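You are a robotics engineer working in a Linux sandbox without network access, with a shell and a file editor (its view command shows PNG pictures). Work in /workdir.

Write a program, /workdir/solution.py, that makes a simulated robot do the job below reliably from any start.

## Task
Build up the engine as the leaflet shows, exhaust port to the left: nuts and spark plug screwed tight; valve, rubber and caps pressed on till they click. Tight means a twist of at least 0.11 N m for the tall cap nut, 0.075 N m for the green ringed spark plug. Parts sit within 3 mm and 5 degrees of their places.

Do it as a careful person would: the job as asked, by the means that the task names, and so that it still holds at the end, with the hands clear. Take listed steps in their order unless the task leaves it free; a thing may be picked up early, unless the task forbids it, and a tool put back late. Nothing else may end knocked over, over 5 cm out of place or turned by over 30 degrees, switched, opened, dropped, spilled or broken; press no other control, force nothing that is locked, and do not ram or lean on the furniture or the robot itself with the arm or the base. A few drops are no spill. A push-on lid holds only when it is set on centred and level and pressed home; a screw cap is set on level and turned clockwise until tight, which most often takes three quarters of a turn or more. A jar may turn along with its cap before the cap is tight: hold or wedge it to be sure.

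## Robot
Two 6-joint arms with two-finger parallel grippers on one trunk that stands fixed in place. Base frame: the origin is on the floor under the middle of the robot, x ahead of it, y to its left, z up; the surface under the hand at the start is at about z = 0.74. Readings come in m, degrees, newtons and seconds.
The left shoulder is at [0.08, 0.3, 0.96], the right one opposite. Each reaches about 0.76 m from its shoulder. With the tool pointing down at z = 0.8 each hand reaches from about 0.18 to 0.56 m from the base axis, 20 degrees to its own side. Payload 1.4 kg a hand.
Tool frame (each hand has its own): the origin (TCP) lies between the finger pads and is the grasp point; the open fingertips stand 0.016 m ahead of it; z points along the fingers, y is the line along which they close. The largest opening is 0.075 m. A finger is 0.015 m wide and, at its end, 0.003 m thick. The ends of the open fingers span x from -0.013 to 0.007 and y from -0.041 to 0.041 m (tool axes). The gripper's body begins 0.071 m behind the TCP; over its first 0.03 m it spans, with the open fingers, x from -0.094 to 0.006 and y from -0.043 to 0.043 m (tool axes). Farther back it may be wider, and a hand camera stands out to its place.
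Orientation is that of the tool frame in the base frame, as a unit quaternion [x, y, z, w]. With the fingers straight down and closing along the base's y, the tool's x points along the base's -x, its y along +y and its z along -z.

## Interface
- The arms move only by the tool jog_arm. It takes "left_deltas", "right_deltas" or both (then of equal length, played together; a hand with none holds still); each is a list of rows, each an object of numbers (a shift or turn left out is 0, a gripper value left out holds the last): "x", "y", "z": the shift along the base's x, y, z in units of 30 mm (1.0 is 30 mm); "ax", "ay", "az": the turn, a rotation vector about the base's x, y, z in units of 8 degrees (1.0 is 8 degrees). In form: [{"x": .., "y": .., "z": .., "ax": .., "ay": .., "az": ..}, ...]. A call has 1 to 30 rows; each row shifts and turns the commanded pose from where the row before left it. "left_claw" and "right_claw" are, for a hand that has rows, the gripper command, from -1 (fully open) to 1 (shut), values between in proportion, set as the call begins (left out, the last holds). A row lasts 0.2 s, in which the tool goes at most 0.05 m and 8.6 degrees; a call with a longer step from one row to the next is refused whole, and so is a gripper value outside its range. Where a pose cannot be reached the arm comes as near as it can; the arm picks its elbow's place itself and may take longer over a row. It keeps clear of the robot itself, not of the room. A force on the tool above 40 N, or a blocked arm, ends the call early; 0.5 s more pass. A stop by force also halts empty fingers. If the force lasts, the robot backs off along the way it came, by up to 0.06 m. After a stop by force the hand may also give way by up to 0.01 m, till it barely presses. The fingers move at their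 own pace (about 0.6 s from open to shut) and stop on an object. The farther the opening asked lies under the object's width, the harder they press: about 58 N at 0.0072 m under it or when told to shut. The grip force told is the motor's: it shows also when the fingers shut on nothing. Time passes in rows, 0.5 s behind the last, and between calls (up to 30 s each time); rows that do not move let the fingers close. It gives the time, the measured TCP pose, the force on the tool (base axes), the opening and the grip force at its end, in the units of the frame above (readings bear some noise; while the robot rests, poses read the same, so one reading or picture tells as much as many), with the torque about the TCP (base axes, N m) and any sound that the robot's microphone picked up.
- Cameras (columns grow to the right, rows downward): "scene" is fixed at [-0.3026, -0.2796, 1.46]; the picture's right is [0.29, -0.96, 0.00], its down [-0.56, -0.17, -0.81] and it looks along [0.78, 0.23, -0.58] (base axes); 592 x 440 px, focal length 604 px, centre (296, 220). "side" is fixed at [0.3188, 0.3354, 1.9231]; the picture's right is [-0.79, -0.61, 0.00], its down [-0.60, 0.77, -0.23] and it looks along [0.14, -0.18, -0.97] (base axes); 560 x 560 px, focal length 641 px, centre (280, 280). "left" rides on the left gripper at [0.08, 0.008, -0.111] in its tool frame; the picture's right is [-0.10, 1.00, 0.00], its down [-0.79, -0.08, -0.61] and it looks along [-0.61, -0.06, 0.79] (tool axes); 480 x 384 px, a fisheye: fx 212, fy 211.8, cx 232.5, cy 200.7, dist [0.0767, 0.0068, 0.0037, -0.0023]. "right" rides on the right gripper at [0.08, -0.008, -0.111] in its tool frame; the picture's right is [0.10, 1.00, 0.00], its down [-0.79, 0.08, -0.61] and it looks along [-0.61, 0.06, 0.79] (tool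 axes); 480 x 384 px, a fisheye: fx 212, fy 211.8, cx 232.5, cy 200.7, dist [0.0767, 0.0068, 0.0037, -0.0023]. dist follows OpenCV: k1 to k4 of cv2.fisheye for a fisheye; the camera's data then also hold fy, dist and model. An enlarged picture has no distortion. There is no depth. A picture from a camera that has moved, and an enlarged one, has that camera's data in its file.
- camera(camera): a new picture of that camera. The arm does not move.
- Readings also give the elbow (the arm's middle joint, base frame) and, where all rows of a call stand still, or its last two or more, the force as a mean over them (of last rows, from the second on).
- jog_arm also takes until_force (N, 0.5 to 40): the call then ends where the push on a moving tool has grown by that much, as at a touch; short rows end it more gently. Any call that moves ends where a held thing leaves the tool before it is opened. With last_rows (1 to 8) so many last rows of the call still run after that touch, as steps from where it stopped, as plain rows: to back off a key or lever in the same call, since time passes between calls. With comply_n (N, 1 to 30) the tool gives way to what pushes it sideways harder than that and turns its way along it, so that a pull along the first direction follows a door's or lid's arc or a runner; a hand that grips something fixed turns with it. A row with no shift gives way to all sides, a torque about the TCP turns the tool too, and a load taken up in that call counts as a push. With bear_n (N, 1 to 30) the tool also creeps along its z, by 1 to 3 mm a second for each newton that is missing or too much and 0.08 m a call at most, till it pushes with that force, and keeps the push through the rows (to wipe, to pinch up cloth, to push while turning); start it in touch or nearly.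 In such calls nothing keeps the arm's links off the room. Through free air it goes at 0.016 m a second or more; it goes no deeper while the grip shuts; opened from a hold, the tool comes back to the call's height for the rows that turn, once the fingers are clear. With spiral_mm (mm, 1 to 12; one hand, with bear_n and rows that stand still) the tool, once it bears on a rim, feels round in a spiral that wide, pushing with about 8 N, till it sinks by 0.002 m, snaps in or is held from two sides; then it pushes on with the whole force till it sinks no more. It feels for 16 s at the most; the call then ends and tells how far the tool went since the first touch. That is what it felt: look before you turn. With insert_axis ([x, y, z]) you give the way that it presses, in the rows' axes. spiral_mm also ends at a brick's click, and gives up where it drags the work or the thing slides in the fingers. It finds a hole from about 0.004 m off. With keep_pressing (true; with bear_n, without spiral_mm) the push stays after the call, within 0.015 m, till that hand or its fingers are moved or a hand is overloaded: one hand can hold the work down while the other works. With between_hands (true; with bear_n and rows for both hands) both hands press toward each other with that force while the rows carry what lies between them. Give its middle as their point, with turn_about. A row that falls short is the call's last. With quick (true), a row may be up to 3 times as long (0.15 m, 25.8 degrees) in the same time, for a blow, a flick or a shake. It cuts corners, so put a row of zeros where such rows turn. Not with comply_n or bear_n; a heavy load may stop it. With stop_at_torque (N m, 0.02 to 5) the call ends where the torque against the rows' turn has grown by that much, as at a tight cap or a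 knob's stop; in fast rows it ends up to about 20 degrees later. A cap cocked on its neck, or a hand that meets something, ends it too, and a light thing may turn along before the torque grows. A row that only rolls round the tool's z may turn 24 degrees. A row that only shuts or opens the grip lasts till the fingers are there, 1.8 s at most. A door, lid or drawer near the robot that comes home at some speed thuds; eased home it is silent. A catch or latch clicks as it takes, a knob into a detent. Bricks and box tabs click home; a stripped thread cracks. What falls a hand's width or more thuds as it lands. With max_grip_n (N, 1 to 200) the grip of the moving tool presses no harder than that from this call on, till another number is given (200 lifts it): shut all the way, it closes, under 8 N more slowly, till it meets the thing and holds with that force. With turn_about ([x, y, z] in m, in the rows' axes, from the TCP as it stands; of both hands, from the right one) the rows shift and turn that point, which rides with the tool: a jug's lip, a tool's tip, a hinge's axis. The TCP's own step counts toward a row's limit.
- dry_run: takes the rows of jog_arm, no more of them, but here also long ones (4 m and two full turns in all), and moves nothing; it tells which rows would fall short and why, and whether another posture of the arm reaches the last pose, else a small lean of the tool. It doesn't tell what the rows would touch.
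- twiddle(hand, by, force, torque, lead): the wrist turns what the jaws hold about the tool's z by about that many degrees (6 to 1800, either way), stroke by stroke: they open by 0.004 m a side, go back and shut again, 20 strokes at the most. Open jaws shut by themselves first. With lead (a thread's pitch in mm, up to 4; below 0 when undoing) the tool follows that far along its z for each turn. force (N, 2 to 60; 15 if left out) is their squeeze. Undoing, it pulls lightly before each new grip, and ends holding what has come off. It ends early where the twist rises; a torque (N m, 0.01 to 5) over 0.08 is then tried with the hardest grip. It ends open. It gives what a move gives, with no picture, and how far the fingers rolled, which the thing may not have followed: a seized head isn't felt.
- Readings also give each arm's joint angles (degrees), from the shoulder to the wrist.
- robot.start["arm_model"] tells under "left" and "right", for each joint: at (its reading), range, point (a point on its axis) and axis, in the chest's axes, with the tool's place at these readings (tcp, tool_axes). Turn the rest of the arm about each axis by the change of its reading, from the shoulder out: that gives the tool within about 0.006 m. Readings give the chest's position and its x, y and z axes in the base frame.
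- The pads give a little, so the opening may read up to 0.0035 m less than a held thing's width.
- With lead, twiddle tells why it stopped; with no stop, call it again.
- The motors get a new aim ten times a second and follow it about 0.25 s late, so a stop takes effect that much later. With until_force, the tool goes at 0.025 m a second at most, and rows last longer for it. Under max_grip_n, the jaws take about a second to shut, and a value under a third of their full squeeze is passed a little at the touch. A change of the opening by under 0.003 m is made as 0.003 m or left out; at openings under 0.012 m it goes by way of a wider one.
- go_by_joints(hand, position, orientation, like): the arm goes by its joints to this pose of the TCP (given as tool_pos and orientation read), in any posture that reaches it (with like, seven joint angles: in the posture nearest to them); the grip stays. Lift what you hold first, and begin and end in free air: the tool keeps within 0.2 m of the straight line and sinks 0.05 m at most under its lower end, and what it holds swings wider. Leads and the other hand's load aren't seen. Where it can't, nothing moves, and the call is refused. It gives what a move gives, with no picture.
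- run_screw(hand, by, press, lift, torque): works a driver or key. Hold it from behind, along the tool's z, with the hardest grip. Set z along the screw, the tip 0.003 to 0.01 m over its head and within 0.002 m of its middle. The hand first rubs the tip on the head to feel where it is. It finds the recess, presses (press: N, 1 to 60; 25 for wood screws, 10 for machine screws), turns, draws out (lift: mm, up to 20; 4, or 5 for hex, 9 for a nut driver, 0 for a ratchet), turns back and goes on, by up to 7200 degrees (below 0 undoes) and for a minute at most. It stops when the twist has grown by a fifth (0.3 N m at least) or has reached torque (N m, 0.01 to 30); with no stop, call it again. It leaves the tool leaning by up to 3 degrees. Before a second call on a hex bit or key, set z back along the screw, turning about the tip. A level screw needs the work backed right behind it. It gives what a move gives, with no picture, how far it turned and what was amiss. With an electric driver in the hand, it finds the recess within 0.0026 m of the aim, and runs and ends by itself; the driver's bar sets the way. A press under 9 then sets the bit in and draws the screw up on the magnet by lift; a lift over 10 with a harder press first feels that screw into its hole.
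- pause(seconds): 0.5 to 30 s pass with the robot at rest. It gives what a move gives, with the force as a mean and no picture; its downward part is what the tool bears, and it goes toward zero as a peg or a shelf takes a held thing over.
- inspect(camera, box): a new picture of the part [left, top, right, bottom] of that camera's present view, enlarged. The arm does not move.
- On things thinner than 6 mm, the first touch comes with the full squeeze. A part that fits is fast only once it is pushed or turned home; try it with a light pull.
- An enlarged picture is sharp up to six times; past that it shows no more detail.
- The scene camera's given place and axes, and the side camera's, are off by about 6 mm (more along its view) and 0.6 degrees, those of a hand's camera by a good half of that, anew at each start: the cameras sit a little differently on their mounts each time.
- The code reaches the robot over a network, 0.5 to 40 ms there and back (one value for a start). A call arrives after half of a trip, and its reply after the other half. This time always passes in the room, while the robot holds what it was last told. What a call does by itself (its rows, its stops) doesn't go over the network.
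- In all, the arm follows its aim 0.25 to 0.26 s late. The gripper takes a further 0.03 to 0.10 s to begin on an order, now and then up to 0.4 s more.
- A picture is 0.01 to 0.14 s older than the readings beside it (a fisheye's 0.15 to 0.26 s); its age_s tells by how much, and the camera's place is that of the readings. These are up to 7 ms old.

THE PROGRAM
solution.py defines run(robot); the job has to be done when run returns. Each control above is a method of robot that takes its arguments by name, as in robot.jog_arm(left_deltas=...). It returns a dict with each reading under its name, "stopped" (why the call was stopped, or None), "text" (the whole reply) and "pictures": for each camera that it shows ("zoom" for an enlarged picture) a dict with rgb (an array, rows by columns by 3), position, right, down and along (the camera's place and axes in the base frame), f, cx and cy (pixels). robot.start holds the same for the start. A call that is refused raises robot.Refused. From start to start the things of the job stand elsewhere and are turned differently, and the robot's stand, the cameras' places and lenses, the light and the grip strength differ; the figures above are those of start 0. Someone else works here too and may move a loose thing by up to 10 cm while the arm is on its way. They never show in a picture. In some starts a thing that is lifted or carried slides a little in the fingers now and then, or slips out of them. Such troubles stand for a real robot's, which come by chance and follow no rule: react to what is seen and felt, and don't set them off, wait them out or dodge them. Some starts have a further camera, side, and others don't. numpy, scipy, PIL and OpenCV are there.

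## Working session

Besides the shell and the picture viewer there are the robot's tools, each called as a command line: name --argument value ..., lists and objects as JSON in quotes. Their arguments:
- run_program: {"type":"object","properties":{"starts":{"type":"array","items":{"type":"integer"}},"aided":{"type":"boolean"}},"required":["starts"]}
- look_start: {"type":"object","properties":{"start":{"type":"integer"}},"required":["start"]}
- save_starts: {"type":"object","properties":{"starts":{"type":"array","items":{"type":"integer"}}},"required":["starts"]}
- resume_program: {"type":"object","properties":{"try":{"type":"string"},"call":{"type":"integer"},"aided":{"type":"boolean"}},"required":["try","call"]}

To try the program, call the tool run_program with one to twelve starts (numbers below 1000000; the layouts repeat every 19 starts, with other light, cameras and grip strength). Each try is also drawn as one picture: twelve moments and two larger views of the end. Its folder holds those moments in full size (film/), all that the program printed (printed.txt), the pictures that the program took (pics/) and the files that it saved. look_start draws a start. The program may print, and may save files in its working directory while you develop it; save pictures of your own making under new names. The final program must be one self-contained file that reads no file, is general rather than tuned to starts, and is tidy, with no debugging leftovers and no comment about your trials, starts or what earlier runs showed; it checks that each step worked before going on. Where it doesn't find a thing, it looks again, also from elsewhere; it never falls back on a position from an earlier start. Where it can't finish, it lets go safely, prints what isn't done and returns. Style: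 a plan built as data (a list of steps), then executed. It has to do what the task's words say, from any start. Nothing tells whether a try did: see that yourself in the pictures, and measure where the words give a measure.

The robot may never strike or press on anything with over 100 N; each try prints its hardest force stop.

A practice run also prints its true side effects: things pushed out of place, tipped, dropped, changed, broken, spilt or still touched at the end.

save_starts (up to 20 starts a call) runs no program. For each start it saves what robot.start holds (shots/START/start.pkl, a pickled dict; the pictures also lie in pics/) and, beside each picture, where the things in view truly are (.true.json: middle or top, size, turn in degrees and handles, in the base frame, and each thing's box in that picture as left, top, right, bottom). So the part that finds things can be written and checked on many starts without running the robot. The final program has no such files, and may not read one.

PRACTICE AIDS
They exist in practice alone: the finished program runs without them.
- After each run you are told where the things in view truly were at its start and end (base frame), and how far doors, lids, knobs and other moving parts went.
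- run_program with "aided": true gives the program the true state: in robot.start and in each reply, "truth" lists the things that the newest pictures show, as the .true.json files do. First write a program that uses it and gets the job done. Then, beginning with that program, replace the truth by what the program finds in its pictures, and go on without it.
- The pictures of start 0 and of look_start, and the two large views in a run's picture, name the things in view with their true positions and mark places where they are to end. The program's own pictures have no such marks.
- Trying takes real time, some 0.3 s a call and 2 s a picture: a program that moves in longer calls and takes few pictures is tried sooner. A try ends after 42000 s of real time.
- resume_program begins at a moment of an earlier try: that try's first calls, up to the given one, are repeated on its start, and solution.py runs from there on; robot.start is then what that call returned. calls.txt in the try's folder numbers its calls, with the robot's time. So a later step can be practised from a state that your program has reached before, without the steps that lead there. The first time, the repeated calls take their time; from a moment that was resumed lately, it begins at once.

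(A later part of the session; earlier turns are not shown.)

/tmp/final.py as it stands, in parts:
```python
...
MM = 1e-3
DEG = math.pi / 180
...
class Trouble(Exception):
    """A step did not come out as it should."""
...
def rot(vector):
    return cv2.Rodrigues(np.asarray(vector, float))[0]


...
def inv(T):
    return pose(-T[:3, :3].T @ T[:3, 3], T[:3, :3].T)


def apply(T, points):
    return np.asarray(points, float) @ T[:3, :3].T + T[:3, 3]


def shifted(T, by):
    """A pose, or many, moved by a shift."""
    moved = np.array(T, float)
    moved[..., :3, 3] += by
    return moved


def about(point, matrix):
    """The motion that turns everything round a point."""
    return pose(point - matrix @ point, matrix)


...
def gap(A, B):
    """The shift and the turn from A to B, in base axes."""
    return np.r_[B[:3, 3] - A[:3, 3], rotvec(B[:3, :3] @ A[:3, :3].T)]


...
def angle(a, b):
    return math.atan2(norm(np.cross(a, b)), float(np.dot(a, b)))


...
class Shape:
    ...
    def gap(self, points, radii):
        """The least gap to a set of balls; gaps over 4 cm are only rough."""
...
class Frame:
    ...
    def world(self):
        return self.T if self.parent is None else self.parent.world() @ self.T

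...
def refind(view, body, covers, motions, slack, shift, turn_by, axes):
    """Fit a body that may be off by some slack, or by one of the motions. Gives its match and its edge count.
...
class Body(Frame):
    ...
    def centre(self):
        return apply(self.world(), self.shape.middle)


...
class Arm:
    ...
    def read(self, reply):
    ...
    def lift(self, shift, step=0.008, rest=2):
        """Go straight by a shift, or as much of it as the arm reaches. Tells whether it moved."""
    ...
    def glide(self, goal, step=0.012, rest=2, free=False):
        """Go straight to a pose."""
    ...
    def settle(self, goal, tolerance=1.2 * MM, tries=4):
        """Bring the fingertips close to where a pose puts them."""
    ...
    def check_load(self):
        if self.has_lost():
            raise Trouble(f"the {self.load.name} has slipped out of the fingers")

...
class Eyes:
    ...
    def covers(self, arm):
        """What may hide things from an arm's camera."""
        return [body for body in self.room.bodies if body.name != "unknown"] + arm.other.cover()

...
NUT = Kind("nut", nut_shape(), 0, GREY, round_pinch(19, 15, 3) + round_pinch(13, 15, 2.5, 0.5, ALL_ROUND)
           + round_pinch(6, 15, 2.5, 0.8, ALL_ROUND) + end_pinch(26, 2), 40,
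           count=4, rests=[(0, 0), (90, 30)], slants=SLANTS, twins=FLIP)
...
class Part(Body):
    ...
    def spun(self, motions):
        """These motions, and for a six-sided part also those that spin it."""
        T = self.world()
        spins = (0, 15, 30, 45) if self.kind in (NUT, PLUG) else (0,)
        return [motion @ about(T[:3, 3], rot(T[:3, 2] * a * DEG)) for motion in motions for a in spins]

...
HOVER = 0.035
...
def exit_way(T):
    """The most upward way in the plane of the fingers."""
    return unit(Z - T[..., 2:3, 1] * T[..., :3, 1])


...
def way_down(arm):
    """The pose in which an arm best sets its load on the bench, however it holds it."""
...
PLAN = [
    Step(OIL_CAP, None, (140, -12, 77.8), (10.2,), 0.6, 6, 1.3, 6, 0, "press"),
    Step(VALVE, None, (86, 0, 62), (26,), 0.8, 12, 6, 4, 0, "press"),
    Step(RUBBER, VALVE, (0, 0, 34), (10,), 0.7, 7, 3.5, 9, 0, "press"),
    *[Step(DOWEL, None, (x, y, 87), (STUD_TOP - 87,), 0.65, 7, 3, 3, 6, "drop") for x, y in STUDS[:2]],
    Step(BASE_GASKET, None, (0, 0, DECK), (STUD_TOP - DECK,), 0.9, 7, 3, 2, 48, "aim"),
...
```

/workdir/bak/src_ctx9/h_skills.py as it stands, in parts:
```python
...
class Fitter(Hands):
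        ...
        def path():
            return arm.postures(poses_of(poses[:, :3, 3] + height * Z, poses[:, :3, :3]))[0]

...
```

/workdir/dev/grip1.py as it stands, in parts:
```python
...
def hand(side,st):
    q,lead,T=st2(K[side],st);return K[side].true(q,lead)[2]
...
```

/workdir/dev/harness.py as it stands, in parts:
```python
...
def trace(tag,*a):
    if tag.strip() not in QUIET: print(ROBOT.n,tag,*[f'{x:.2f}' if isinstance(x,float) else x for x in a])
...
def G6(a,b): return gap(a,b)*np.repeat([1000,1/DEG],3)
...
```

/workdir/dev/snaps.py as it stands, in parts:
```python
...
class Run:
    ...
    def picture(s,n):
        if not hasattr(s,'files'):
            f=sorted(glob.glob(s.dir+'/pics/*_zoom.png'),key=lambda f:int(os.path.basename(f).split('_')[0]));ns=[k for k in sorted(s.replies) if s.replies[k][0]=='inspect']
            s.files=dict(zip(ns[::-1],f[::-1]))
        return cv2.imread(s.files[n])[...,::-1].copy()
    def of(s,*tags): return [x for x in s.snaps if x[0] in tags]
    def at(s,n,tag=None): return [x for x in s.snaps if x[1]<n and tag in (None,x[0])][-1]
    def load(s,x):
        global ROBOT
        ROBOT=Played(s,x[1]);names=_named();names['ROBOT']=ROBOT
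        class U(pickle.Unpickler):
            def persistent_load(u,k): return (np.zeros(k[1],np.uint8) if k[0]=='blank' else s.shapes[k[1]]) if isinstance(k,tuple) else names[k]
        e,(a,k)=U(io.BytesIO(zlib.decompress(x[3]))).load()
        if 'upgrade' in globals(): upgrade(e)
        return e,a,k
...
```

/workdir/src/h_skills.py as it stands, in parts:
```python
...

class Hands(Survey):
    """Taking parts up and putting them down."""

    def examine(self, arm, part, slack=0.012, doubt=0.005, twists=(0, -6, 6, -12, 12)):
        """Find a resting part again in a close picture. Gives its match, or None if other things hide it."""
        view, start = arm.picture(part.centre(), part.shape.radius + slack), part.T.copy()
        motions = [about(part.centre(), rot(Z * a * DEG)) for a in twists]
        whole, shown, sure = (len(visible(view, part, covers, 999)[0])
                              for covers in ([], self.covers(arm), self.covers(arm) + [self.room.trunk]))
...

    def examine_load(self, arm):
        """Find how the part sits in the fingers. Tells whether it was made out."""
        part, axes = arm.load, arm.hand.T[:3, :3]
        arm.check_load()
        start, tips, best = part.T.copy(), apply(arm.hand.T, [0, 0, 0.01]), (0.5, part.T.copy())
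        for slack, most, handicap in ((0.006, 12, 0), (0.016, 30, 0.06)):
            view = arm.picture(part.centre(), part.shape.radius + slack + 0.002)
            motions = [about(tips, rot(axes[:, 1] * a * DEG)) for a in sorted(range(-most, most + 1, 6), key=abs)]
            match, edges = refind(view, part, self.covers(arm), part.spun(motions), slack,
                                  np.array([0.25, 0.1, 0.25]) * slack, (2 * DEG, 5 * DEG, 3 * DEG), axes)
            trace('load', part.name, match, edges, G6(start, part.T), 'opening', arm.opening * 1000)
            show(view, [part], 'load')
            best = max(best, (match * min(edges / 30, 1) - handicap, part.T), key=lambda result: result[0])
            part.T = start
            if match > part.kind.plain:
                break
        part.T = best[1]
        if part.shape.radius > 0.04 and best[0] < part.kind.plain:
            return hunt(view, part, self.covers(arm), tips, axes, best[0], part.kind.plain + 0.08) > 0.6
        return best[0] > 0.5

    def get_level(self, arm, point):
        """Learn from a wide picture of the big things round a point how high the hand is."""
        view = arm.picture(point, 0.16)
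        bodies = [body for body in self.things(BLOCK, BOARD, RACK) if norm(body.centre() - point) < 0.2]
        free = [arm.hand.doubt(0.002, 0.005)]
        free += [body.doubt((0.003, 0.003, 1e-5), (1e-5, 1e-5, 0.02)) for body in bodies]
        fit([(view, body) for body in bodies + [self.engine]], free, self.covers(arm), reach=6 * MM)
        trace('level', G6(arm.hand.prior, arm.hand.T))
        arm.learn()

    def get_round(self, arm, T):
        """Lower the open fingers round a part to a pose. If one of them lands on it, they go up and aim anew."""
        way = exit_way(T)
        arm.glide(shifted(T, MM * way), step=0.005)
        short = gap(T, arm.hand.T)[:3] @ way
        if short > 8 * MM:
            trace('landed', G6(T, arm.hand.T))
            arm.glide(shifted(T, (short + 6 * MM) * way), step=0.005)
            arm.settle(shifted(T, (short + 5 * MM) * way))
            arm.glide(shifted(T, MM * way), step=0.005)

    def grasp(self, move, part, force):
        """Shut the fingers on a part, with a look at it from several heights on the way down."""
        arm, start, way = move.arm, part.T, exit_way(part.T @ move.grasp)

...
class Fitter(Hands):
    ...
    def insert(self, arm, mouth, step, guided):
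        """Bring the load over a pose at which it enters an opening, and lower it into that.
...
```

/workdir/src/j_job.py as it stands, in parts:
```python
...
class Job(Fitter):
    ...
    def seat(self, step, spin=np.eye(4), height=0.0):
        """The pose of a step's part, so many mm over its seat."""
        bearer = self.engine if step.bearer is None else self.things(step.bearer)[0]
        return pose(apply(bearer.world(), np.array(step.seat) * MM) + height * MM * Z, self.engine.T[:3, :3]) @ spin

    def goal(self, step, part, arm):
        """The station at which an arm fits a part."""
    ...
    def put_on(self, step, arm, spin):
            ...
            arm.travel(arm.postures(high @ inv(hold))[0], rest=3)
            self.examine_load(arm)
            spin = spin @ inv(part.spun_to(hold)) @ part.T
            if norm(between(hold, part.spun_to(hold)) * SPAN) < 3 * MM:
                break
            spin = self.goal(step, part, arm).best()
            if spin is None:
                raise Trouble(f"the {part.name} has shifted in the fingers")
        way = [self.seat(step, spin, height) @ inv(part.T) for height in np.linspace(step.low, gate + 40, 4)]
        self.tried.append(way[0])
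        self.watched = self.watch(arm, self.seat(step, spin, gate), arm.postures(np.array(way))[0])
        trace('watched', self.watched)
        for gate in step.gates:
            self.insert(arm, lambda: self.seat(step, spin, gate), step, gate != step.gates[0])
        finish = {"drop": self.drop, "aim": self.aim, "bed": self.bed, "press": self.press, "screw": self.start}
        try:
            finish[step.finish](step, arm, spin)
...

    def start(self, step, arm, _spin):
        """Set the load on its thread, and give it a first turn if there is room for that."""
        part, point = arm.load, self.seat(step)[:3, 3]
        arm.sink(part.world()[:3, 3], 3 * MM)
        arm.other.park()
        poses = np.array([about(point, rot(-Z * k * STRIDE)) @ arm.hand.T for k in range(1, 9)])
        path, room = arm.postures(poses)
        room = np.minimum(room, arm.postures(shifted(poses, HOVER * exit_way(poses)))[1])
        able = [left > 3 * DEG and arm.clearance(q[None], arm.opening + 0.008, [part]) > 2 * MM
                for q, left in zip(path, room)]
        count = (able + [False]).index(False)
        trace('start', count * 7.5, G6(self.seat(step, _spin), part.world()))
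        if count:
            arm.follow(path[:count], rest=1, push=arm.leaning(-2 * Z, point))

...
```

```bash
cd /workdir/dev; cat /tmp/f1.py; cat snaps.py; cat harness.py
```

```text
exec(open('/workdir/dev/snaps.py').read())
QUIET.update(['load','hunt'])
for name in sys.argv[1:]:
    R=Run('084_start'+name);out=[]
    for x in R.of('examine_load'):
        e,a,k=R.load(x);arm=a[0];part=arm.load
        if part is None or part.kind not in (NUT,OIL_CAP,RUBBER,PLUG_CAP): continue
        try: view=arm.picture(part.centre(), part.shape.radius+0.008)
        except StopIteration: continue
        axes,tips,start=arm.hand.T[:3,:3],apply(arm.hand.T,[0,0,0.01]),part.T.copy();r=[]
        for T in (start,start@part.kind.twins[0]):
            part.T=T
            motions=[about(tips,rot(axes[:,1]*a*DEG)) for a in (0,-6,6,-12,12)]
            m,ed=refind(view,part,e.covers(arm),part.spun(motions),0.006,np.array([.25,.1,.25])*0.006,(2*DEG,5*DEG,3*DEG),axes);r.append(m*min(ed/30,1))
        if r[0]<.85 or r[1]>r[0]-0.03: out.append(f'{x[1]} {part.name} {r[0]:.2f}/{r[1]:.2f}')
    print(name,'; '.join(out),flush=True)
"""offline access to snapshots: for s in Snaps(run).of('line_up'): e,a,k=s.load(); e.line_up(*a,**k)"""
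import glob,pickle,io,zlib,sys,os
for _f in sorted(glob.glob('/workdir/src/[a-z]*_*.py')): exec(compile(open(_f).read(),_f,'exec'))
OFFLINE=True
exec(open('/workdir/dev/harness.py').read())
sys.path.insert(0,"/workdir/dev")
SHOWN=[]
def show(view,bodies,name='',covers=()):
    im=(255*(view.rgb[...,::-1]/255.)**(1/1.3)).astype(np.uint8).copy()
    for k,b in enumerate(bodies):
        n,p,a=visible(view,b,covers,300,border=0)
        for u,v in view.project(apply(b.world(),p)): cv2.circle(im,(int(round(u*4)),int(round(v*4))),3,[(0,255,0),(255,255,0),(255,0,255),(0,255,255)][k%4],-1,cv2.LINE_AA,2)
    cv2.putText(im,f'{ROBOT.n} {name}',(4,14),0,.5,(0,255,255),1);SHOWN.append(im)
def sheet(cols=4,scale=.8,ims=None):
    ims=[cv2.resize(i,(int(480*scale),)*2,interpolation=cv2.INTER_AREA) for i in (SHOWN if ims is None else ims)];ims+=[ims[0]*0]*(-len(ims)%cols)
    cv2.imwrite('/tmp/a.png',np.vstack([np.hstack(ims[k:k+cols]) for k in range(0,len(ims),cols)]))
def record(*a): pass
def checkpoint(*a): pass
def _all(path):
    out=[]
    with open(path,'rb') as f:
        while 1:
            try: out.append(pickle.load(f))
            except EOFError: return out
class Played:
    class Refused(Exception): pass
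    def __init__(s,run,n): s.run,s.n=run,n
    def __getattr__(s,k):
        def call(**a):
            s.n+=1;kind,r=s.run.replies[s.n]
            if kind!=k: raise StopIteration(f'{s.n}: {kind} was called, not {k}')
            r=dict(r)
            if k=='inspect': r['pictures']={'zoom':{**r['pictures']['zoom'],'rgb':s.run.picture(s.n)}}
            return r
        return call
class Run:
    def __init__(s,name):
        s.dir=sorted(glob.glob(f'/workdir/runs/{name}' if '_' in str(name) else f'/workdir/runs/{name}_*'))[0];s.name=os.path.basename(s.dir)
        s.replies={n:(k,r) for n,k,r in _all(s.dir+'/replies.pkl')};s.snaps=_all(s.dir+'/snaps.pkl');s.shapes=[]
        for d in _all(s.dir+'/shapes.pkl'): o=Shape.__new__(Shape);o.__dict__.update(d);s.shapes.append(o)
    def picture(s,n):
        if not hasattr(s,'files'):
            f=sorted(glob.glob(s.dir+'/pics/*_zoom.png'),key=lambda f:int(os.path.basename(f).split('_')[0]));ns=[k for k in sorted(s.replies) if s.replies[k][0]=='inspect']
            s.files=dict(zip(ns[::-1],f[::-1]))
        return cv2.imread(s.files[n])[...,::-1].copy()
    def of(s,*tags): return [x for x in s.snaps if x[0] in tags]
    def at(s,n,tag=None): return [x for x in s.snaps if x[1]<n and tag in (None,x[0])][-1]
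    def load(s,x):
        global ROBOT
        ROBOT=Played(s,x[1]);names=_named();names['ROBOT']=ROBOT
        class U(pickle.Unpickler):
            def persistent_load(u,k): return (np.zeros(k[1],np.uint8) if k[0]=='blank' else s.shapes[k[1]]) if isinstance(k,tuple) else names[k]
        e,(a,k)=U(io.BytesIO(zlib.decompress(x[3]))).load()
        if 'upgrade' in globals(): upgrade(e)
        return e,a,k
    def redo(s,x):
        e,a,k=s.load(x);return e,a,getattr(e,x[0])(*a,**k)
def upgrade(e):
    for a in getattr(e,'arms',[]):
        if not hasattr(a,'home'): a.home=np.r_[math.copysign(45*DEG,a.linkage.foot[1]),FOLDED[1:]]
_named0=_named
def _named():
    g=_named0();g.setdefault('PORT',None);return g
import pickle,time,traceback,glob,os,sys
np.set_printoptions(precision=2,suppress=True,linewidth=170)
QUIET=set()
def trace(tag,*a):
    if tag.strip() not in QUIET: print(ROBOT.n,tag,*[f'{x:.2f}' if isinstance(x,float) else x for x in a])
def troubled(e,t):
    if not isinstance(t,Trouble): traceback.print_exc(file=sys.stdout)
    checkpoint(e,'trouble' if isinstance(t,Trouble) else 'crash')
def G6(a,b): return gap(a,b)*np.repeat([1000,1/DEG],3)
def said(r): return ' / '.join(l[:90] for l in r['text'].split('\n') if not l.startswith(('left','right','chest')))
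def describe(e,moves): return [(m.arm.side,'hold %d lean %.0f'%(m.hold,angle(m.grasp[:3,2],-Z)/DEG*np.sign(-m.grasp[2,0])),'skew %.0f'%(norm(rotvec(m.skew[:3,:3]))/DEG),round(m.opening*1000),m.goal is not None and (apply(inv(e.engine.T),m.goal[:3,3]).round(2).tolist(),round(m.goal[2,2],1).item())) for m in moves]
def record(tag,arm,path):
    with open('moves.pkl','ab') as f: pickle.dump((tag,arm.side,path[-4:],arm.q,arm.aim,arm.linkage.weight(arm.q),arm.load.name if arm.load else None,np.r_[arm.reply[arm.side+'_ft_force'],arm.reply[arm.side+'_ft_torque']]),f)
class Counted:
    def __init__(s,robot): s.robot=robot;s.start=robot.start;s.Refused=robot.Refused;s.n=0;s.last=robot.start;s.log=[]
    def __getattr__(s,k):
        f=getattr(s.robot,k)
        def call(**a):
            s.n+=1;r=f(**a)
            if 't' in r: s.last=r
            with open('replies.pkl','ab') as o: pickle.dump((s.n,k,{**r,'pictures':{c:{**P,'rgb':None} for c,P in r.get('pictures',{}).items()}}),o)
            with open('replies.txt','a') as o: o.write(f"{s.n} {k} {({x:(len(y) if x.endswith('deltas') else y) for x,y in a.items()})} stopped={r.get('stopped')} | "+' / '.join(l for l in r['text'].split('\n') if not l.startswith(('left_','right_','chest')))+'\n')
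            return r
        return call
def _named():
    g={k:v for k,v in globals().items() if isinstance(v,(type,Shape)) or callable(v) and getattr(v,'__module__',None)==__name__ or type(v).__name__ in('Kind','Sort')}
    for k,v in list(g.items()):
        if type(v).__name__ in('Kind','Sort'): g[k+'.shape']=v.shape
    g.update({f'F{k}':v for k,v in FINGERS.items()})
    return g
def checkpoint(state,label=''):
    names={id(v):k for k,v in _named().items()};names[id(ROBOT)]='ROBOT'
    class P(pickle.Pickler):
        def persistent_id(s,o): return names.get(id(o))
    r=ROBOT.last
    with open(f"ck_{r['t']:.1f}_{ROBOT.n}.pkl",'wb') as f:
        pickle.dump((np.r_[r['left_tool_pos'],r['right_tool_pos']],ROBOT.n),f);P(f).dump(state)
    print(f"CK call {ROBOT.n} t {r['t']:.0f} cpu {time.process_time():.0f} {label}")
def load_ck(path,robot=None):
    names=_named();names['ROBOT']=robot
    class U(pickle.Unpickler):
        def persistent_load(s,k): return names[k]
    with open(path,'rb') as f:
        n=pickle.load(f)[1];return U(f).load(),n
def restore():
    r=ROBOT.start
    if r['t']==0: return None
    if 'SNAP' in globals(): return from_snap(*SNAP)[0]
    here=np.r_[r['left_tool_pos'],r['right_tool_pos']]
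    files=[f for f in sorted(glob.glob("/workdir/runs/*/ck_*.pkl"),reverse=True) if abs(float(f.split('ck_')[1].split('_')[0])-r['t'])<3+r['t']*.01]
    best=min(files,key=lambda f:round(norm(pickle.load(open(f,'rb'))[0]-here)*1000+.2*abs(float(f.split('ck_')[1].split('_')[0])-r['t']),1))
    state,ROBOT.n=load_ck(best,ROBOT);print('resumed',best,r['t'],(pickle.load(open(best,'rb'))[0]-here)*1000)
    if 'upgrade' in globals(): upgrade(state)
    for a in state.arms: a.read(r)
    return state
def pack(view,**kw):
    a=view.arm
    return dict(rgb=cv2.imencode('.png',view.rgb)[1],f=view.f,cx=view.centre[0]+.5,cy=view.centre[1]+.5,hand=view.frame.parent.T.copy(),mount=view.frame.T.copy(),
        side=a.side,opening=a.opening,q=a.q.copy(),oq=a.other.q.copy(),ohand=a.other.hand.T.copy(),oopening=a.other.opening,**kw)
def show(view,bodies,name='',covers=()):
    im=(255*(view.rgb[...,::-1]/255.)**(1/1.3)).astype(np.uint8).copy()
    for k,b in enumerate(bodies):
        n,p,a=visible(view,b,covers,250,border=0)
        for u,v in view.project(apply(b.world(),p)): cv2.circle(im,(int(round(u*4)),int(round(v*4))),3,[(0,255,0),(255,255,0),(255,0,255),(0,255,255)][k%4],-1,cv2.LINE_AA,2)
    cv2.putText(im,f'{ROBOT.n} {name}',(4,14),0,.5,(0,255,255),1);cv2.imwrite(f'v{ROBOT.n:04d}_{len(glob.glob(f"v{ROBOT.n:04d}*"))}.jpg',im)
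def run(robot):
    global ROBOT
    ROBOT=Counted(robot);out=sys.stdout;sys.stdout=open('log.txt','w',buffering=1)
    global STATE
    STATE=restore()
    try: script(ROBOT,STATE)
    except Exception:
        traceback.print_exc(file=sys.stdout)
        if STATE is not None: checkpoint(STATE,'crash')
    sys.stdout.close();sys.stdout=out;print(''.join(open('log.txt').readlines()[-2:])[-200:])
SHAPES={}
def snap(tag,e,args):
    names={id(v):k for k,v in _named().items()};names[id(ROBOT)]='ROBOT'
    class P(pickle.Pickler):
        def persistent_id(s,o):
            if id(o) in names: return names[id(o)]
            if isinstance(o,np.ndarray) and o.dtype==np.uint8 and o.size>50000: return ('blank',o.shape)
            if isinstance(o,Shape):
                if id(o) not in SHAPES:
                    SHAPES[id(o)]=(len(SHAPES),o)
                    with open('shapes.pkl','ab') as f: pickle.dump(o.__dict__,f)
                return ('shape',SHAPES[id(o)][0])
    import io,zlib
    b=io.BytesIO();P(b).dump((e,args))
    with open('snaps.pkl','ab') as f: pickle.dump((tag,ROBOT.n,getattr(e,'done',0),zlib.compress(b.getvalue(),3)),f)
def _wrap(cls,name):
    f=getattr(cls,name)
    def g(self,*a,**k):
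        if 'ROBOT' in globals() and not globals().get('OFFLINE'): snap(name,self,(a,k))
        return f(self,*a,**k)
    setattr(cls,name,g)
for _n in ('line_up','orient','examine','examine_load','locate','gauge','get_level','look_at','moves','search','stroke','put_down','triangulate'): _wrap(Job,_n)
def from_snap(run,n):
    """state of the last snapshot taken at call n of a run"""
    import io,zlib
    def every(path):
        with open(f'/workdir/runs/{run}/{path}','rb') as f:
            while 1:
                try: yield pickle.load(f)
                except EOFError: return
    shapes=[]
    for d in every('shapes.pkl'): o=Shape.__new__(Shape);o.__dict__.update(d);shapes.append(o)
    x=[x for x in every('snaps.pkl') if x[1]==n][0];names=_named();names['ROBOT']=ROBOT
    class U(pickle.Unpickler):
        def persistent_load(u,k): return (np.zeros(k[1],np.uint8) if k[0]=='blank' else shapes[k[1]]) if isinstance(k,tuple) else names[k]
    e,(a,k)=U(io.BytesIO(zlib.decompress(x[3]))).load();ROBOT.n=n
    if 'upgrade' in globals(): upgrade(e)
    for arm in e.arms: arm.read(ROBOT.start)
    return e,a
```

```bash
cd /workdir/dev; cat > /tmp/g1.py <<'E'
exec(open('/workdir/dev/snaps.py').read())
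R=Run('086_start141')
for n in range(766,796):
    k,r=R.replies[n]
    if 'left_tool_pos' in r and k!='inspect': print(n,k,np.array(r['left_tool_pos'])*1000,np.array(r['left_joint angles']),np.array(r['left_ft_force']),r['stopped'])
e,a,k=R.load(R.at(772,'examine_load'))
print(np.degrees(a[0].linkage.limits).T)
for x in R.of('examine_load'):
    if 766<x[1]<800:
        e,a,k=R.load(x);arm=a[0];print(x[1],np.degrees(arm.q),apply(inv(e.engine.T),arm.load.world()[:3,3])*1000,np.degrees(arm.command))
E
python3 /tmp/g1.py; sed -n '770,792p' ../runs/086_start141/replies.txt | cut -c1-260
```

```text
766 jog_arm [497.2 274.4 763.5] [  -7.4   57.7    0.    73.3   61.7   47.4 -106.7] [-1.9  0.6  3.3] None
767 jog_arm [498.1 275.4 798.4] [  -7.5   54.1    0.    71.6   66.9   47.3 -106.7] [ 2.3 -0.2 -3.2] None
769 go_by_joints [498.1 275.5 798.3] [  -7.6   54.1    0.    71.6   66.8   47.3 -106.7] [ 2.   1.2 -3.2] None
770 jog_arm [481.9 -94.7 995.9] [ 50.6  57.    0.   24.1  64.4 125.8  38. ] [ 5.2 -6.9 -1.8] None
772 jog_arm [ 483.3  -93.1 1010.4] [ 50.7  57.6   0.   20.3  66.2 126.8  37.6] [-3.   4.4 -4.7] None
773 jog_arm [ 483.   -92.4 1023.4] [ 50.6  57.5   0.   17.8  67.5 126.8  37.6] [-4.1  4.2 -3.1] None
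776 jog_arm [ 484.4  -94.5 1030.1] [ 50.7  57.2   0.   17.3  66.9 126.9  37.6] [-2.9  3.6 -2.3] None
778 jog_arm [ 482.8  -91.9 1024.1] [ 50.6  58.2   0.   16.1  68.5 126.8  37.6] [-3.4  2.3 -1.9] None
779 jog_arm [ 482.8  -92.  1024.1] [ 50.6  58.2   0.   16.1  68.5 126.9  37.6] [-3.3  2.6 -2.3] None
785 jog_arm [ 483.3  -92.5 1030.2] [ 50.6  57.8   0.   15.7  68.3 126.9  37.6] [-1.6  1.3 -2.3] None
786 jog_arm [ 483.4  -92.6 1030.5] [ 50.6  57.9   0.   15.6  68.4 126.9  37.6] [-1.   1.  -2.6] None
787 jog_arm [573.5  34.3 995.6] [ 33.   63.8   0.    8.8  71.9 117.   27.6] [ 4.1 -3.1  2.2] stopped in row 23 (left hand): the arm was blocked; the commanded pose is now the measured one
788 jog_arm [577.1  32.5 996. ] [ 33.   63.9   0.    9.1  70.7 117.1  27.6] [-2.4  2.8 -6.7] None
790 go_by_joints [569.8  37.1 969. ] [ 33.   64.4   0.   12.8  71.5 117.   27.5] [ 0.6 -0.8 -7.4] None
791 jog_arm [ 480.3  -90.6 1006.9] [ 50.8  54.3   0.   27.4  63.  126.9  37.7] [-1.   1.3 -3.6] None
793 go_by_joints [ 480.4  -90.6 1006.8] [ 50.7  54.3   0.   27.4  63.  126.9  37.7] [-1.7  1.  -4. ] None
794 jog_arm [ 480.7  -90.3 1007.1] [ 50.7  54.3   0.   27.3  63.1 126.9  37.7] [-1.3  1.1 -4.2] None
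795 jog_arm [ 480.8  -90.3 1007.1] [ 50.7  54.3   0.   27.3  63.1 126.9  37.7] [-0.8  0.5 -3.3] None
[[-100.  -88.    2.  -88.    2. -118.]
 [ 100.  118.  175.   88.  178.  118.]]
767 [  7.53  54.09  71.61  66.92 132.69 106.7 ] [-362.18    9.     34.99] [  7.55  52.76  71.2   67.71 134.26 106.78]
770 [-50.58  57.    24.13  64.45  54.19 -37.99] [  1.05  -0.83 219.7 ] [-50.43  54.85  22.83  62.98  52.49 -38.68]
773 [-50.63  57.47  17.8   67.53  53.2  -37.6 ] [  0.09   0.74 243.17] [-50.58  56.08  19.46  64.44  51.99 -37.54]
776 [-50.68  57.21  17.31  66.91  53.1  -37.6 ] [  3.23   3.42 250.9 ] [-50.61  57.8   15.98  66.63  51.92 -37.69]
781 [-50.64  58.21  16.12  68.53  53.11 -37.6 ] [  3.7    1.67 246.93] [-50.61  57.8   15.98  66.63  51.92 -37.69]
788 [-33.02  63.86   9.1   70.75  62.9  -27.6 ] [-124.17   91.62  217.65] [-32.96  56.71  19.49  64.25  62.13 -27.53]
791 [-50.75  54.24  27.43  63.09  53.07 -37.68] [  1.02  -2.43 228.8 ] [-50.38  52.31  27.45  60.62  52.05 -37.54]
797 [-50.69  54.28  27.31  63.13  53.09 -37.69] [ -1.24  -4.41 226.47] [-50.38  52.31  27.45  60.62  52.05 -37.54]
770 jog_arm {'left_deltas': 24} stopped=None | t: 905.7 / left joints allow a turn about the tool's z of: [0.0, -80.0]
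771 inspect {'camera': 'left', 'box': [140.55250898605743, 95.47443011474, 323.01668317751853, 279.7874477340687]} stopped=None | 2.34 times; it has an f, cx and cy of its own
772 jog_arm {'left_deltas': 5} stopped=None | t: 907.3 / left joints allow a turn about the tool's z of: [0.0, -80.0]
773 jog_arm {'left_deltas': 3} stopped=None | t: 908.5 / left joints allow a turn about the tool's z of: [0.0, -80.0]
774 inspect {'camera': 'left', 'box': [140.40225472414065, 89.83977574823317, 322.1045850761701, 273.99422200570757]} stopped=None | 2.33 times; it has an f, cx and cy of its own
775 inspect {'camera': 'left', 'box': [130.50598192632947, 80.45409390231788, 332.1131732611896, 285.0809716252549]} stopped=None | 2.05 times; it has an f, cx and cy of its own
776 jog_arm {'left_deltas': 5} stopped=None | t: 919.9 / left joints allow a turn about the tool's z of: [0.0, -80.0]
777 inspect {'camera': 'left', 'box': [140.56827893073134, 89.90937548642327, 321.94194368620293, 273.73563149397535]} stopped=None | 2.34 times; it has an f, cx and cy of its own
778 jog_arm {'right_deltas': 22} stopped=None | t: 925.1 / right joints allow a turn about the tool's z of: [220.0, -30.0]
779 jog_arm {'right_deltas': 1} stopped=None | t: 925.8 / right joints allow a turn about the tool's z of: [220.0, -30.0]
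780 inspect {'camera': 'left', 'box': [96.64357490988701, 0.0, 336.5547708555003, 204.6117699896329]} stopped=None | 1.36 times; it has an f, cx and cy of its own
781 inspect {'camera': 'right', 'box': [165.93990623960804, 6.451006880848752, 336.71324483289203, 166.78513889055762]} stopped=None | 2.04 times; it has an f, cx and cy of its own
782 inspect {'camera': 'left', 'box': [140.54689617774838, 89.88820479160644, 322.02834159103674, 273.8278113984537]} stopped=None | 2.33 times; it has an f, cx and cy of its own
783 inspect {'camera': 'left', 'box': [136.49675626177333, 86.08774408544946, 326.0684994573958, 278.3399737002343]} stopped=None | 2.21 times; it has an f, cx and cy of its own
784 inspect {'camera': 'right', 'box': [142.6343821517998, 94.36773958354416, 250.4230464343697, 201.34957104103728]} stopped=None | 3.99 times; it has an f, cx and cy of its own
785 jog_arm {'left_deltas': 3} stopped=None | t: 928.3 / left joints allow a turn about the tool's z of: [0.0, -80.0]
786 jog_arm {'right_deltas': 18} stopped=None | t: 932.7 / right joints allow a turn about the tool's z of: [150.0, -150.0]
787 jog_arm {'left_deltas': 23} stopped=stopped in row 23 (left hand): the arm was blocked; the commanded pose is now the measured one | t: 938.5 / left joints allow a turn about the tool's z of: [0.0, 0.0] / stops so far: 1 / stopped in row 23 (left hand): th
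788 jog_arm {'left_deltas': 3} stopped=None | t: 939.8 / left joints allow a turn about the tool's z of: [0.0, -90.0] / stops so far: 1
789 inspect {'camera': 'left', 'box': [140.65395285154887, 89.92223288359813, 321.89265056960187, 273.61847884538304]} stopped=None | 2.34 times; it has an f, cx and cy of its own
790 go_by_joints {'hand': 'left', 'position': [0.580157246492386, 0.03387294839848776, 1.0190665557031513], 'orientation': [-0.03810948994795218, 0.9161652623534766, 0.030372630058723836, 0.3978270757201027], 'like': [33.0, 63.9, 0.0, 9.1, 70.7, 117.1, 27.6]} 
791 jog_arm {'left_deltas': 9} stopped=None | t: 943.3 / left joints allow a turn about the tool's z of: [10.0, -80.0] / stops so far: 1
792 inspect {'camera': 'left', 'box': [140.45813387226394, 89.78381621448807, 322.17309328350655, 273.9677695843521]} stopped=None | 2.33 times; it has an f, cx and cy of its own
```

```bash
cd /workdir/dev; sed -i "s/084_start/086_start/; s/(NUT,OIL_CAP,RUBBER,PLUG_CAP)/(NUT,)/; s/if r\[0\]<.85 or r\[1\]>r\[0\]-0.03: out.append(f'{x\[1\]} {part.name} /if r[0]<.85 or r[1]>r[0]-0.03: out.append(f'{x[1]} z{part.centre()[2]:.2f} /" /tmp/f1.py; (timeout 560 python3 /tmp/f1.py 125 126 128 129 131 134 > /tmp/f1a.txt 2>&1 &  timeout 560 python3 /tmp/f1.py 141 136 137 139 140 142 > /tmp/f1b.txt 2>&1; wait); cat /tmp/f1a.txt /tmp/f1b.txt
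```

```text
125 1182 z0.79 0.81/0.66; 1185 z0.96 0.83/0.61; 1190 z0.96 0.84/0.72; 1582 z0.79 0.94/0.94; 1585 z0.77 0.99/0.99
126 1286 z0.78 0.97/0.96; 1289 z0.77 0.97/0.96; 1324 z0.78 0.72/0.87; 1328 z0.96 0.76/0.90; 1333 z0.96 0.77/0.92; 1369 z0.95 0.78/0.95; 1389 z0.95 0.78/0.95; 1417 z0.95 0.79/0.95; 1452 z0.95 0.79/0.95; 1455 z0.96 0.72/0.96; 1461 z0.96 0.79/0.97; 1505 z0.95 0.79/0.94; 1545 z0.95 0.73/0.95; 1577 z0.95 0.81/0.95; 1598 z0.77 0.76/0.89
128 1122 z0.78 1.00/1.00; 1125 z0.77 0.98/0.99
129 1096 z0.79 0.99/1.00; 1100 z0.77 0.83/0.81; 1322 z0.95 0.84/0.64; 1579 z0.78 0.99/0.97; 1582 z0.77 0.75/0.75; 1617 z0.78 0.72/0.83; 1622 z0.96 0.91/0.90; 1627 z0.95 0.89/0.89; 1801 z0.78 0.84/0.78; 1805 z0.77 0.80/0.79
131 
134 1149 z0.79 0.98/0.98; 1152 z0.77 1.00/0.99
141 1088 z0.79 0.99/0.99; 1092 z0.77 0.92/0.89; 1119 z0.78 0.67/0.91; 1123 z0.96 0.69/0.87; 1126 z0.96 0.75/0.95; 1131 z0.96 0.74/0.95; 1151 z0.94 0.71/0.86; 1172 z0.94 0.75/0.92; 1209 z0.95 0.73/0.92; 1233 z0.94 0.78/0.95; 1236 z0.96 0.73/0.92; 1241 z0.96 0.73/0.92; 1269 z0.95 0.65/0.87; 1319 z0.94 0.65/0.88; 1349 z0.94 0.70/0.88; 1384 z0.77 0.66/0.90; 1387 z0.77 0.70/0.92; 1615 z0.79 1.00/1.00; 1619 z0.77 0.93/0.91; 2052 z0.78 0.55/0.48; 2056 z0.78 0.34/0.49; 2059 z0.77 0.69/0.74
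136 1327 z0.78 0.87/0.88; 1331 z0.77 0.99/0.99
137 1480 z0.96 0.83/0.62
139 1434 z0.78 1.00/1.00; 1437 z0.77 0.99/0.98
140 1105 z0.79 1.00/1.00; 1108 z0.77 1.00/1.00; 1576 z0.78 0.95/0.94; 1579 z0.77 0.95/0.95; 1799 z0.78 0.85/0.58
142 1511 z0.78 0.99/0.99; 1515 z0.77 0.96/0.96; 1775 z0.77 0.96/0.95
```

```bash
cd /workdir; cat > /tmp/e1.py <<'E'
import sys;sys.path.insert(0,'/workdir/dev');from sub import *
sub('src/h_skills.py','''    def examine_load(self, arm):
        """Find how the part sits in the fingers. Tells whether it was made out."""
        part, axes = arm.load, arm.hand.T[:3, :3]
        arm.check_load()
        start, tips, best = part.T.copy(), apply(arm.hand.T, [0, 0, 0.01]), (0.5, part.T.copy())
        for slack, most, handicap in ((0.006, 12, 0), (0.016, 30, 0.06)):
            view = arm.picture(part.centre(), part.shape.radius + slack + 0.002)
            motions = [about(tips, rot(axes[:, 1] * a * DEG)) for a in sorted(range(-most, most + 1, 6), key=abs)]
            match, edges = refind(view, part, self.covers(arm), part.spun(motions), slack,
                                  np.array([0.25, 0.1, 0.25]) * slack, (2 * DEG, 5 * DEG, 3 * DEG), axes)
            trace(''','''    def fit_load(self, arm, view, slack, most):
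        """Fit the load to a picture; it may have slid by a slack, and swung in the fingers by so many degrees."""
        axes, tips = arm.hand.T[:3, :3], apply(arm.hand.T, PADS)
        motions = [about(tips, rot(axes[:, 1] * a * DEG)) for a in sorted(range(-most, most + 1, 6), key=abs)]
        return refind(view, arm.load, self.covers(arm), arm.load.spun(motions), slack,
                      np.array([0.25, 0.1, 0.25]) * slack, (2 * DEG, 5 * DEG, 3 * DEG), axes)

    def examine_load(self, arm):
        """Find how the part sits in the fingers. Tells whether it was made out."""
        part, axes = arm.load, arm.hand.T[:3, :3]
        arm.check_load()
        start, tips, best = part.T.copy(), apply(arm.hand.T, PADS), (0.5, part.T.copy())
        for slack, most, handicap in ((0.006, 12, 0), (0.016, 30, 0.06)):
            view = arm.picture(part.centre(), part.shape.radius + slack + 0.002)
            match, edges = self.fit_load(arm, view, slack, most)
            trace(''')
sub('src/h_skills.py','''    def get_level(self, arm, point):''','''    def check_ends(self, arm):
        """Make sure that the load does not fit its picture better end for end."""
        part, start, matches = arm.load, arm.load.T.copy(), []
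        view = arm.picture(part.centre(), part.shape.radius + 0.008)
        for T in (start, start @ part.kind.twins[0]):
            part.T = T.copy()
            match, edges = self.fit_load(arm, view, 0.006, 12)
            matches.append(match * min(edges / 30, 1))
        trace('ends', np.array(matches))
        if matches[1] > max(matches[0] + 0.1, 0.82):
            raise Trouble(f"the {part.name} is the wrong way round in the fingers")
        part.T = start

    def get_level(self, arm, point):''')
sub('src/h_skills.py','''        way = exit_way(T)
        arm.glide(shifted(T, MM * way), step=0.005)
        short = gap(T, arm.hand.T)[:3] @ way
        if short > 8 * MM:
            trace('landed', G6(T, arm.hand.T))
            arm.glide(shifted(T, (short + 6 * MM) * way), step=0.005)
            arm.settle(shifted(T, (short + 5 * MM) * way))
            arm.glide(shifted(T, MM * way), step=0.005)
''','''        way = exit_way(T)
        for most in (8 * MM, 12 * MM):
            arm.glide(shifted(T, MM * way), step=0.005)
            short = gap(T, arm.hand.T)[:3] @ way
            if short < most:
                return
            trace('landed', G6(T, arm.hand.T))
            arm.glide(shifted(T, (short + 6 * MM) * way), step=0.005)
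            arm.settle(shifted(T, (short + 5 * MM) * way))
        arm.lift(HOVER * way)
        raise Trouble("a finger has landed on it")
''')
sub('src/j_job.py','''        way = [self.seat(step, spin, height) @ inv(part.T) for''','''        if part.kind is NUT:
            self.check_ends(arm)
        way = [self.seat(step, spin, height) @ inv(part.T) for''')
sub('src/h_skills.py','''class Hands(Survey):''','''PADS = 0.01 * Z  # where the fingers hold a thing, in the tool's frame


class Hands(Survey):''')
E
python3 /tmp/e1.py; grep -n "PADS" src/*.py; cat > /tmp/f2.py <<'E'
exec(open('/workdir/dev/snaps.py').read())
for name,ns in (('126',(1328,1333,1455)),('141',(1123,1126,1236)),('129',(1622,1322)),('125',(1185,))):
    R=Run('086_start'+name)
    for x in R.of('examine_load'):
        if x[1] in ns:
            e,a,k=R.load(x);arm=a[0];T=arm.load.T.copy()
            try: e.check_ends(arm);print('same',np.allclose(T,arm.load.T))
            except Trouble as t:
                print(t, angle(arm.load.world()[:3,2],Z)/DEG)
                step=[s for s in PLAN if s.kind is NUT][0];e.tried=[]
                print('goal',e.goal(step,arm.load,arm).best(),'way down',apply(inv(e.engine.T),way_down(arm)[:3,3]),way_down(arm)[2,2])
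E
python3 /tmp/f2.py
```

```text
src/h_skills.py:5:PADS = 0.01 * Z  # where the fingers hold a thing, in the tool's frame
src/h_skills.py:29:        axes, tips = arm.hand.T[:3, :3], apply(arm.hand.T, PADS)
src/h_skills.py:38:        start, tips, best = part.T.copy(), apply(arm.hand.T, PADS), (0.5, part.T.copy())
1329 ends [0.76 0.9 ]
the nut is the wrong way round in the fingers 176.08450655587848
goal None way down [-0.23  0.05  0.01] -0.03322537911908364
1334 ends [0.77 0.92]
the nut is the wrong way round in the fingers 175.58326678008316
goal None way down [-0.23  0.05  0.01] -0.03439912163258618
1456 ends [0.72 0.96]
the nut is the wrong way round in the fingers 175.71096448988115
goal None way down [-0.23  0.05  0.01] -0.021749219336903294
1124 ends [0.69 0.87]
the nut is the wrong way round in the fingers 179.76805238418982
goal None way down [ 0.49 -0.13  0.01] 0.01704762993843973
1127 ends [0.75 0.95]
the nut is the wrong way round in the fingers 173.3674621051864
goal None way down [ 0.49 -0.13  0.01] 0.018013179850946866
1237 ends [0.73 0.92]
the nut is the wrong way round in the fingers 173.55021231207712
goal None way down [ 0.49 -0.13  0.01] 0.020916807034904863
1323 ends [0.84 0.64]
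same True
1623 ends [0.91 0.9 ]
same True
1186 ends [0.83 0.61]
same True
```

```bash
cd /workdir/dev; python3 final.py; cd ..; wc -l solution.py; awk 'length>120' solution.py | wc -l; grep -n "trace\|show(\|record(\|checkpoint\|troubled\|open(\|pickle\|imwrite\|truth" solution.py; python3 -m pyflakes solution.py 2>&1 | head; grep -n "#" solution.py | grep -v "# -----" | cut -c1-150; cat dev/final.py
```

```text
unused in start {'_spin'}
3779 lines; over 120: 0 over 130: 0 max 120
3778 solution.py
0
750:        traces = [Trace(view, body, covers, span, most) for view, body in pairs]
752:            total = np.diag(np.r_[np.zeros(size), [trace.body.fuzz ** -2 for trace in traces]])
753:            push = -total @ np.r_[np.zeros(size), [trace.swell for trace in traces]]
754:            for trace, column in zip(traces, np.eye(len(traces))):
755:                if len(trace.points):
756:                    sigma = finest * (0.6 * trace.reach / finest) ** share
757:                    errors, belief = trace.match(sigma)
759:                    J = np.hstack([trace.jacobian(free), np.outer(trace.outward, column)])
769:            for trace, change in zip(traces, step[size:]):
770:                trace.swell += change
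775:            for t in traces]
1724:                doubts.append(math.log(np.trace(influence @ arm.linkage.spread @ influence.T))
python3.13: No module named pyflakes
498:# Along a finger: z, the x of its sloping edge, and the y of its inner and outer faces.
555:    fuzz = 0.05  # by how many pixels its outline may seem too large or too small
1155:    # ---- readings
1221:    # ---- keeping clear
1316:    # ---- moving
1511:    # ---- seeing
1931:# How a part is screwed: the fingers take it so high, reach so far past its axis and rise so far to clear it (mm),
1932:# open so wide and grip so hard; it sinks by its pitch at each turn, and it is tight when they feel this much more
1933:# twist than before.
1982:SPAN = np.repeat([1, 0.04], 3)  # weights that make one length of a shift and a turn
2348:# Redness, yellowness and brightness, each less that of the bench.
2820:PADS = 0.01 * Z  # where the fingers hold a thing, in the tool's frame
3389:# Each step puts a part on its seat, a point in the frame of the part that bears it. At each of its gates (heights
3390:# over the seat) the part enters something: it is lined up to within its play, and lowered by a depth, or at least
3391:# by enough; where it sticks, it is stirred under a push. The fingers take it so low over the seat, and then
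3392:# finish the work. Lengths are in mm, the push is in N.
3398:# A step that comes a second time sees that its part is still there: each washer's does so just before its nut's.
3456:    # ---- getting a part into the hand
3553:    # ---- putting it on
3629:    # ---- seeing that it is home
3710:    # ---- the whole
"""Build the final solution: src without the development calls."""
import ast,glob,re,sys,subprocess
DEV={'trace','show','record','checkpoint','troubled'}
s='\n\n\n'.join(open(f).read().strip('\n') for f in sorted(glob.glob('/workdir/src/[a-z]*_*.py')))+'\n'
def dev(n):
    if isinstance(n,ast.For): return all(dev(b) for b in n.body)
    return isinstance(n,ast.Expr) and isinstance(n.value,ast.Call) and getattr(n.value.func,'id',None) in DEV
drop=set()
for n in ast.walk(ast.parse(s)):
    if isinstance(n,ast.stmt) and dev(n): drop|=set(range(n.lineno,n.end_lineno+1))
s='\n'.join(l for k,l in enumerate(s.split('\n'),1) if k not in drop)
tree=ast.parse(s)
assert not [n for n in ast.walk(tree) if isinstance(n,ast.Call) and getattr(n.func,'id',None) in DEV|{'G6','said','describe','open'}]
for f in ast.walk(tree):
    if isinstance(f,ast.FunctionDef):
        st={n.id for n in ast.walk(f) if isinstance(n,ast.Name) and isinstance(n.ctx,ast.Store)}|{a.arg for a in f.args.args}
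        ld={n.id for n in ast.walk(f) if isinstance(n,ast.Name) and isinstance(n.ctx,ast.Load)}
        if st-ld-{'_','self'}: print('unused in',f.name,st-ld-{'_','self'})
out=sys.argv[1] if len(sys.argv)>1 else '/workdir/solution.py'
open(out,'w').write(s)
L=s.split('\n');print(len(L),'lines; over 120:',sum(len(l)>120 for l in L),'over 130:',sum(len(l)>130 for l in L),'max',max(map(len,L)))
```

```bash
cd /workdir; sed -i 's/def start(self, step, arm, _spin):/def start(self, step, arm, _spin):/' src/j_job.py; rm -rf bak/src_087; cp -r src bak/src_087; cp solution.py bak/solution_087.py
python3 -c "
import importlib.util as u;s=u.spec_from_file_location('s','solution.py');m=u.module_from_spec(s);s.loader.exec_module(m);print(len(m.PLAN),m.run)"; rm -rf __pycache__
```

```text
23 <function run at 0x7f282eec4f40>
```

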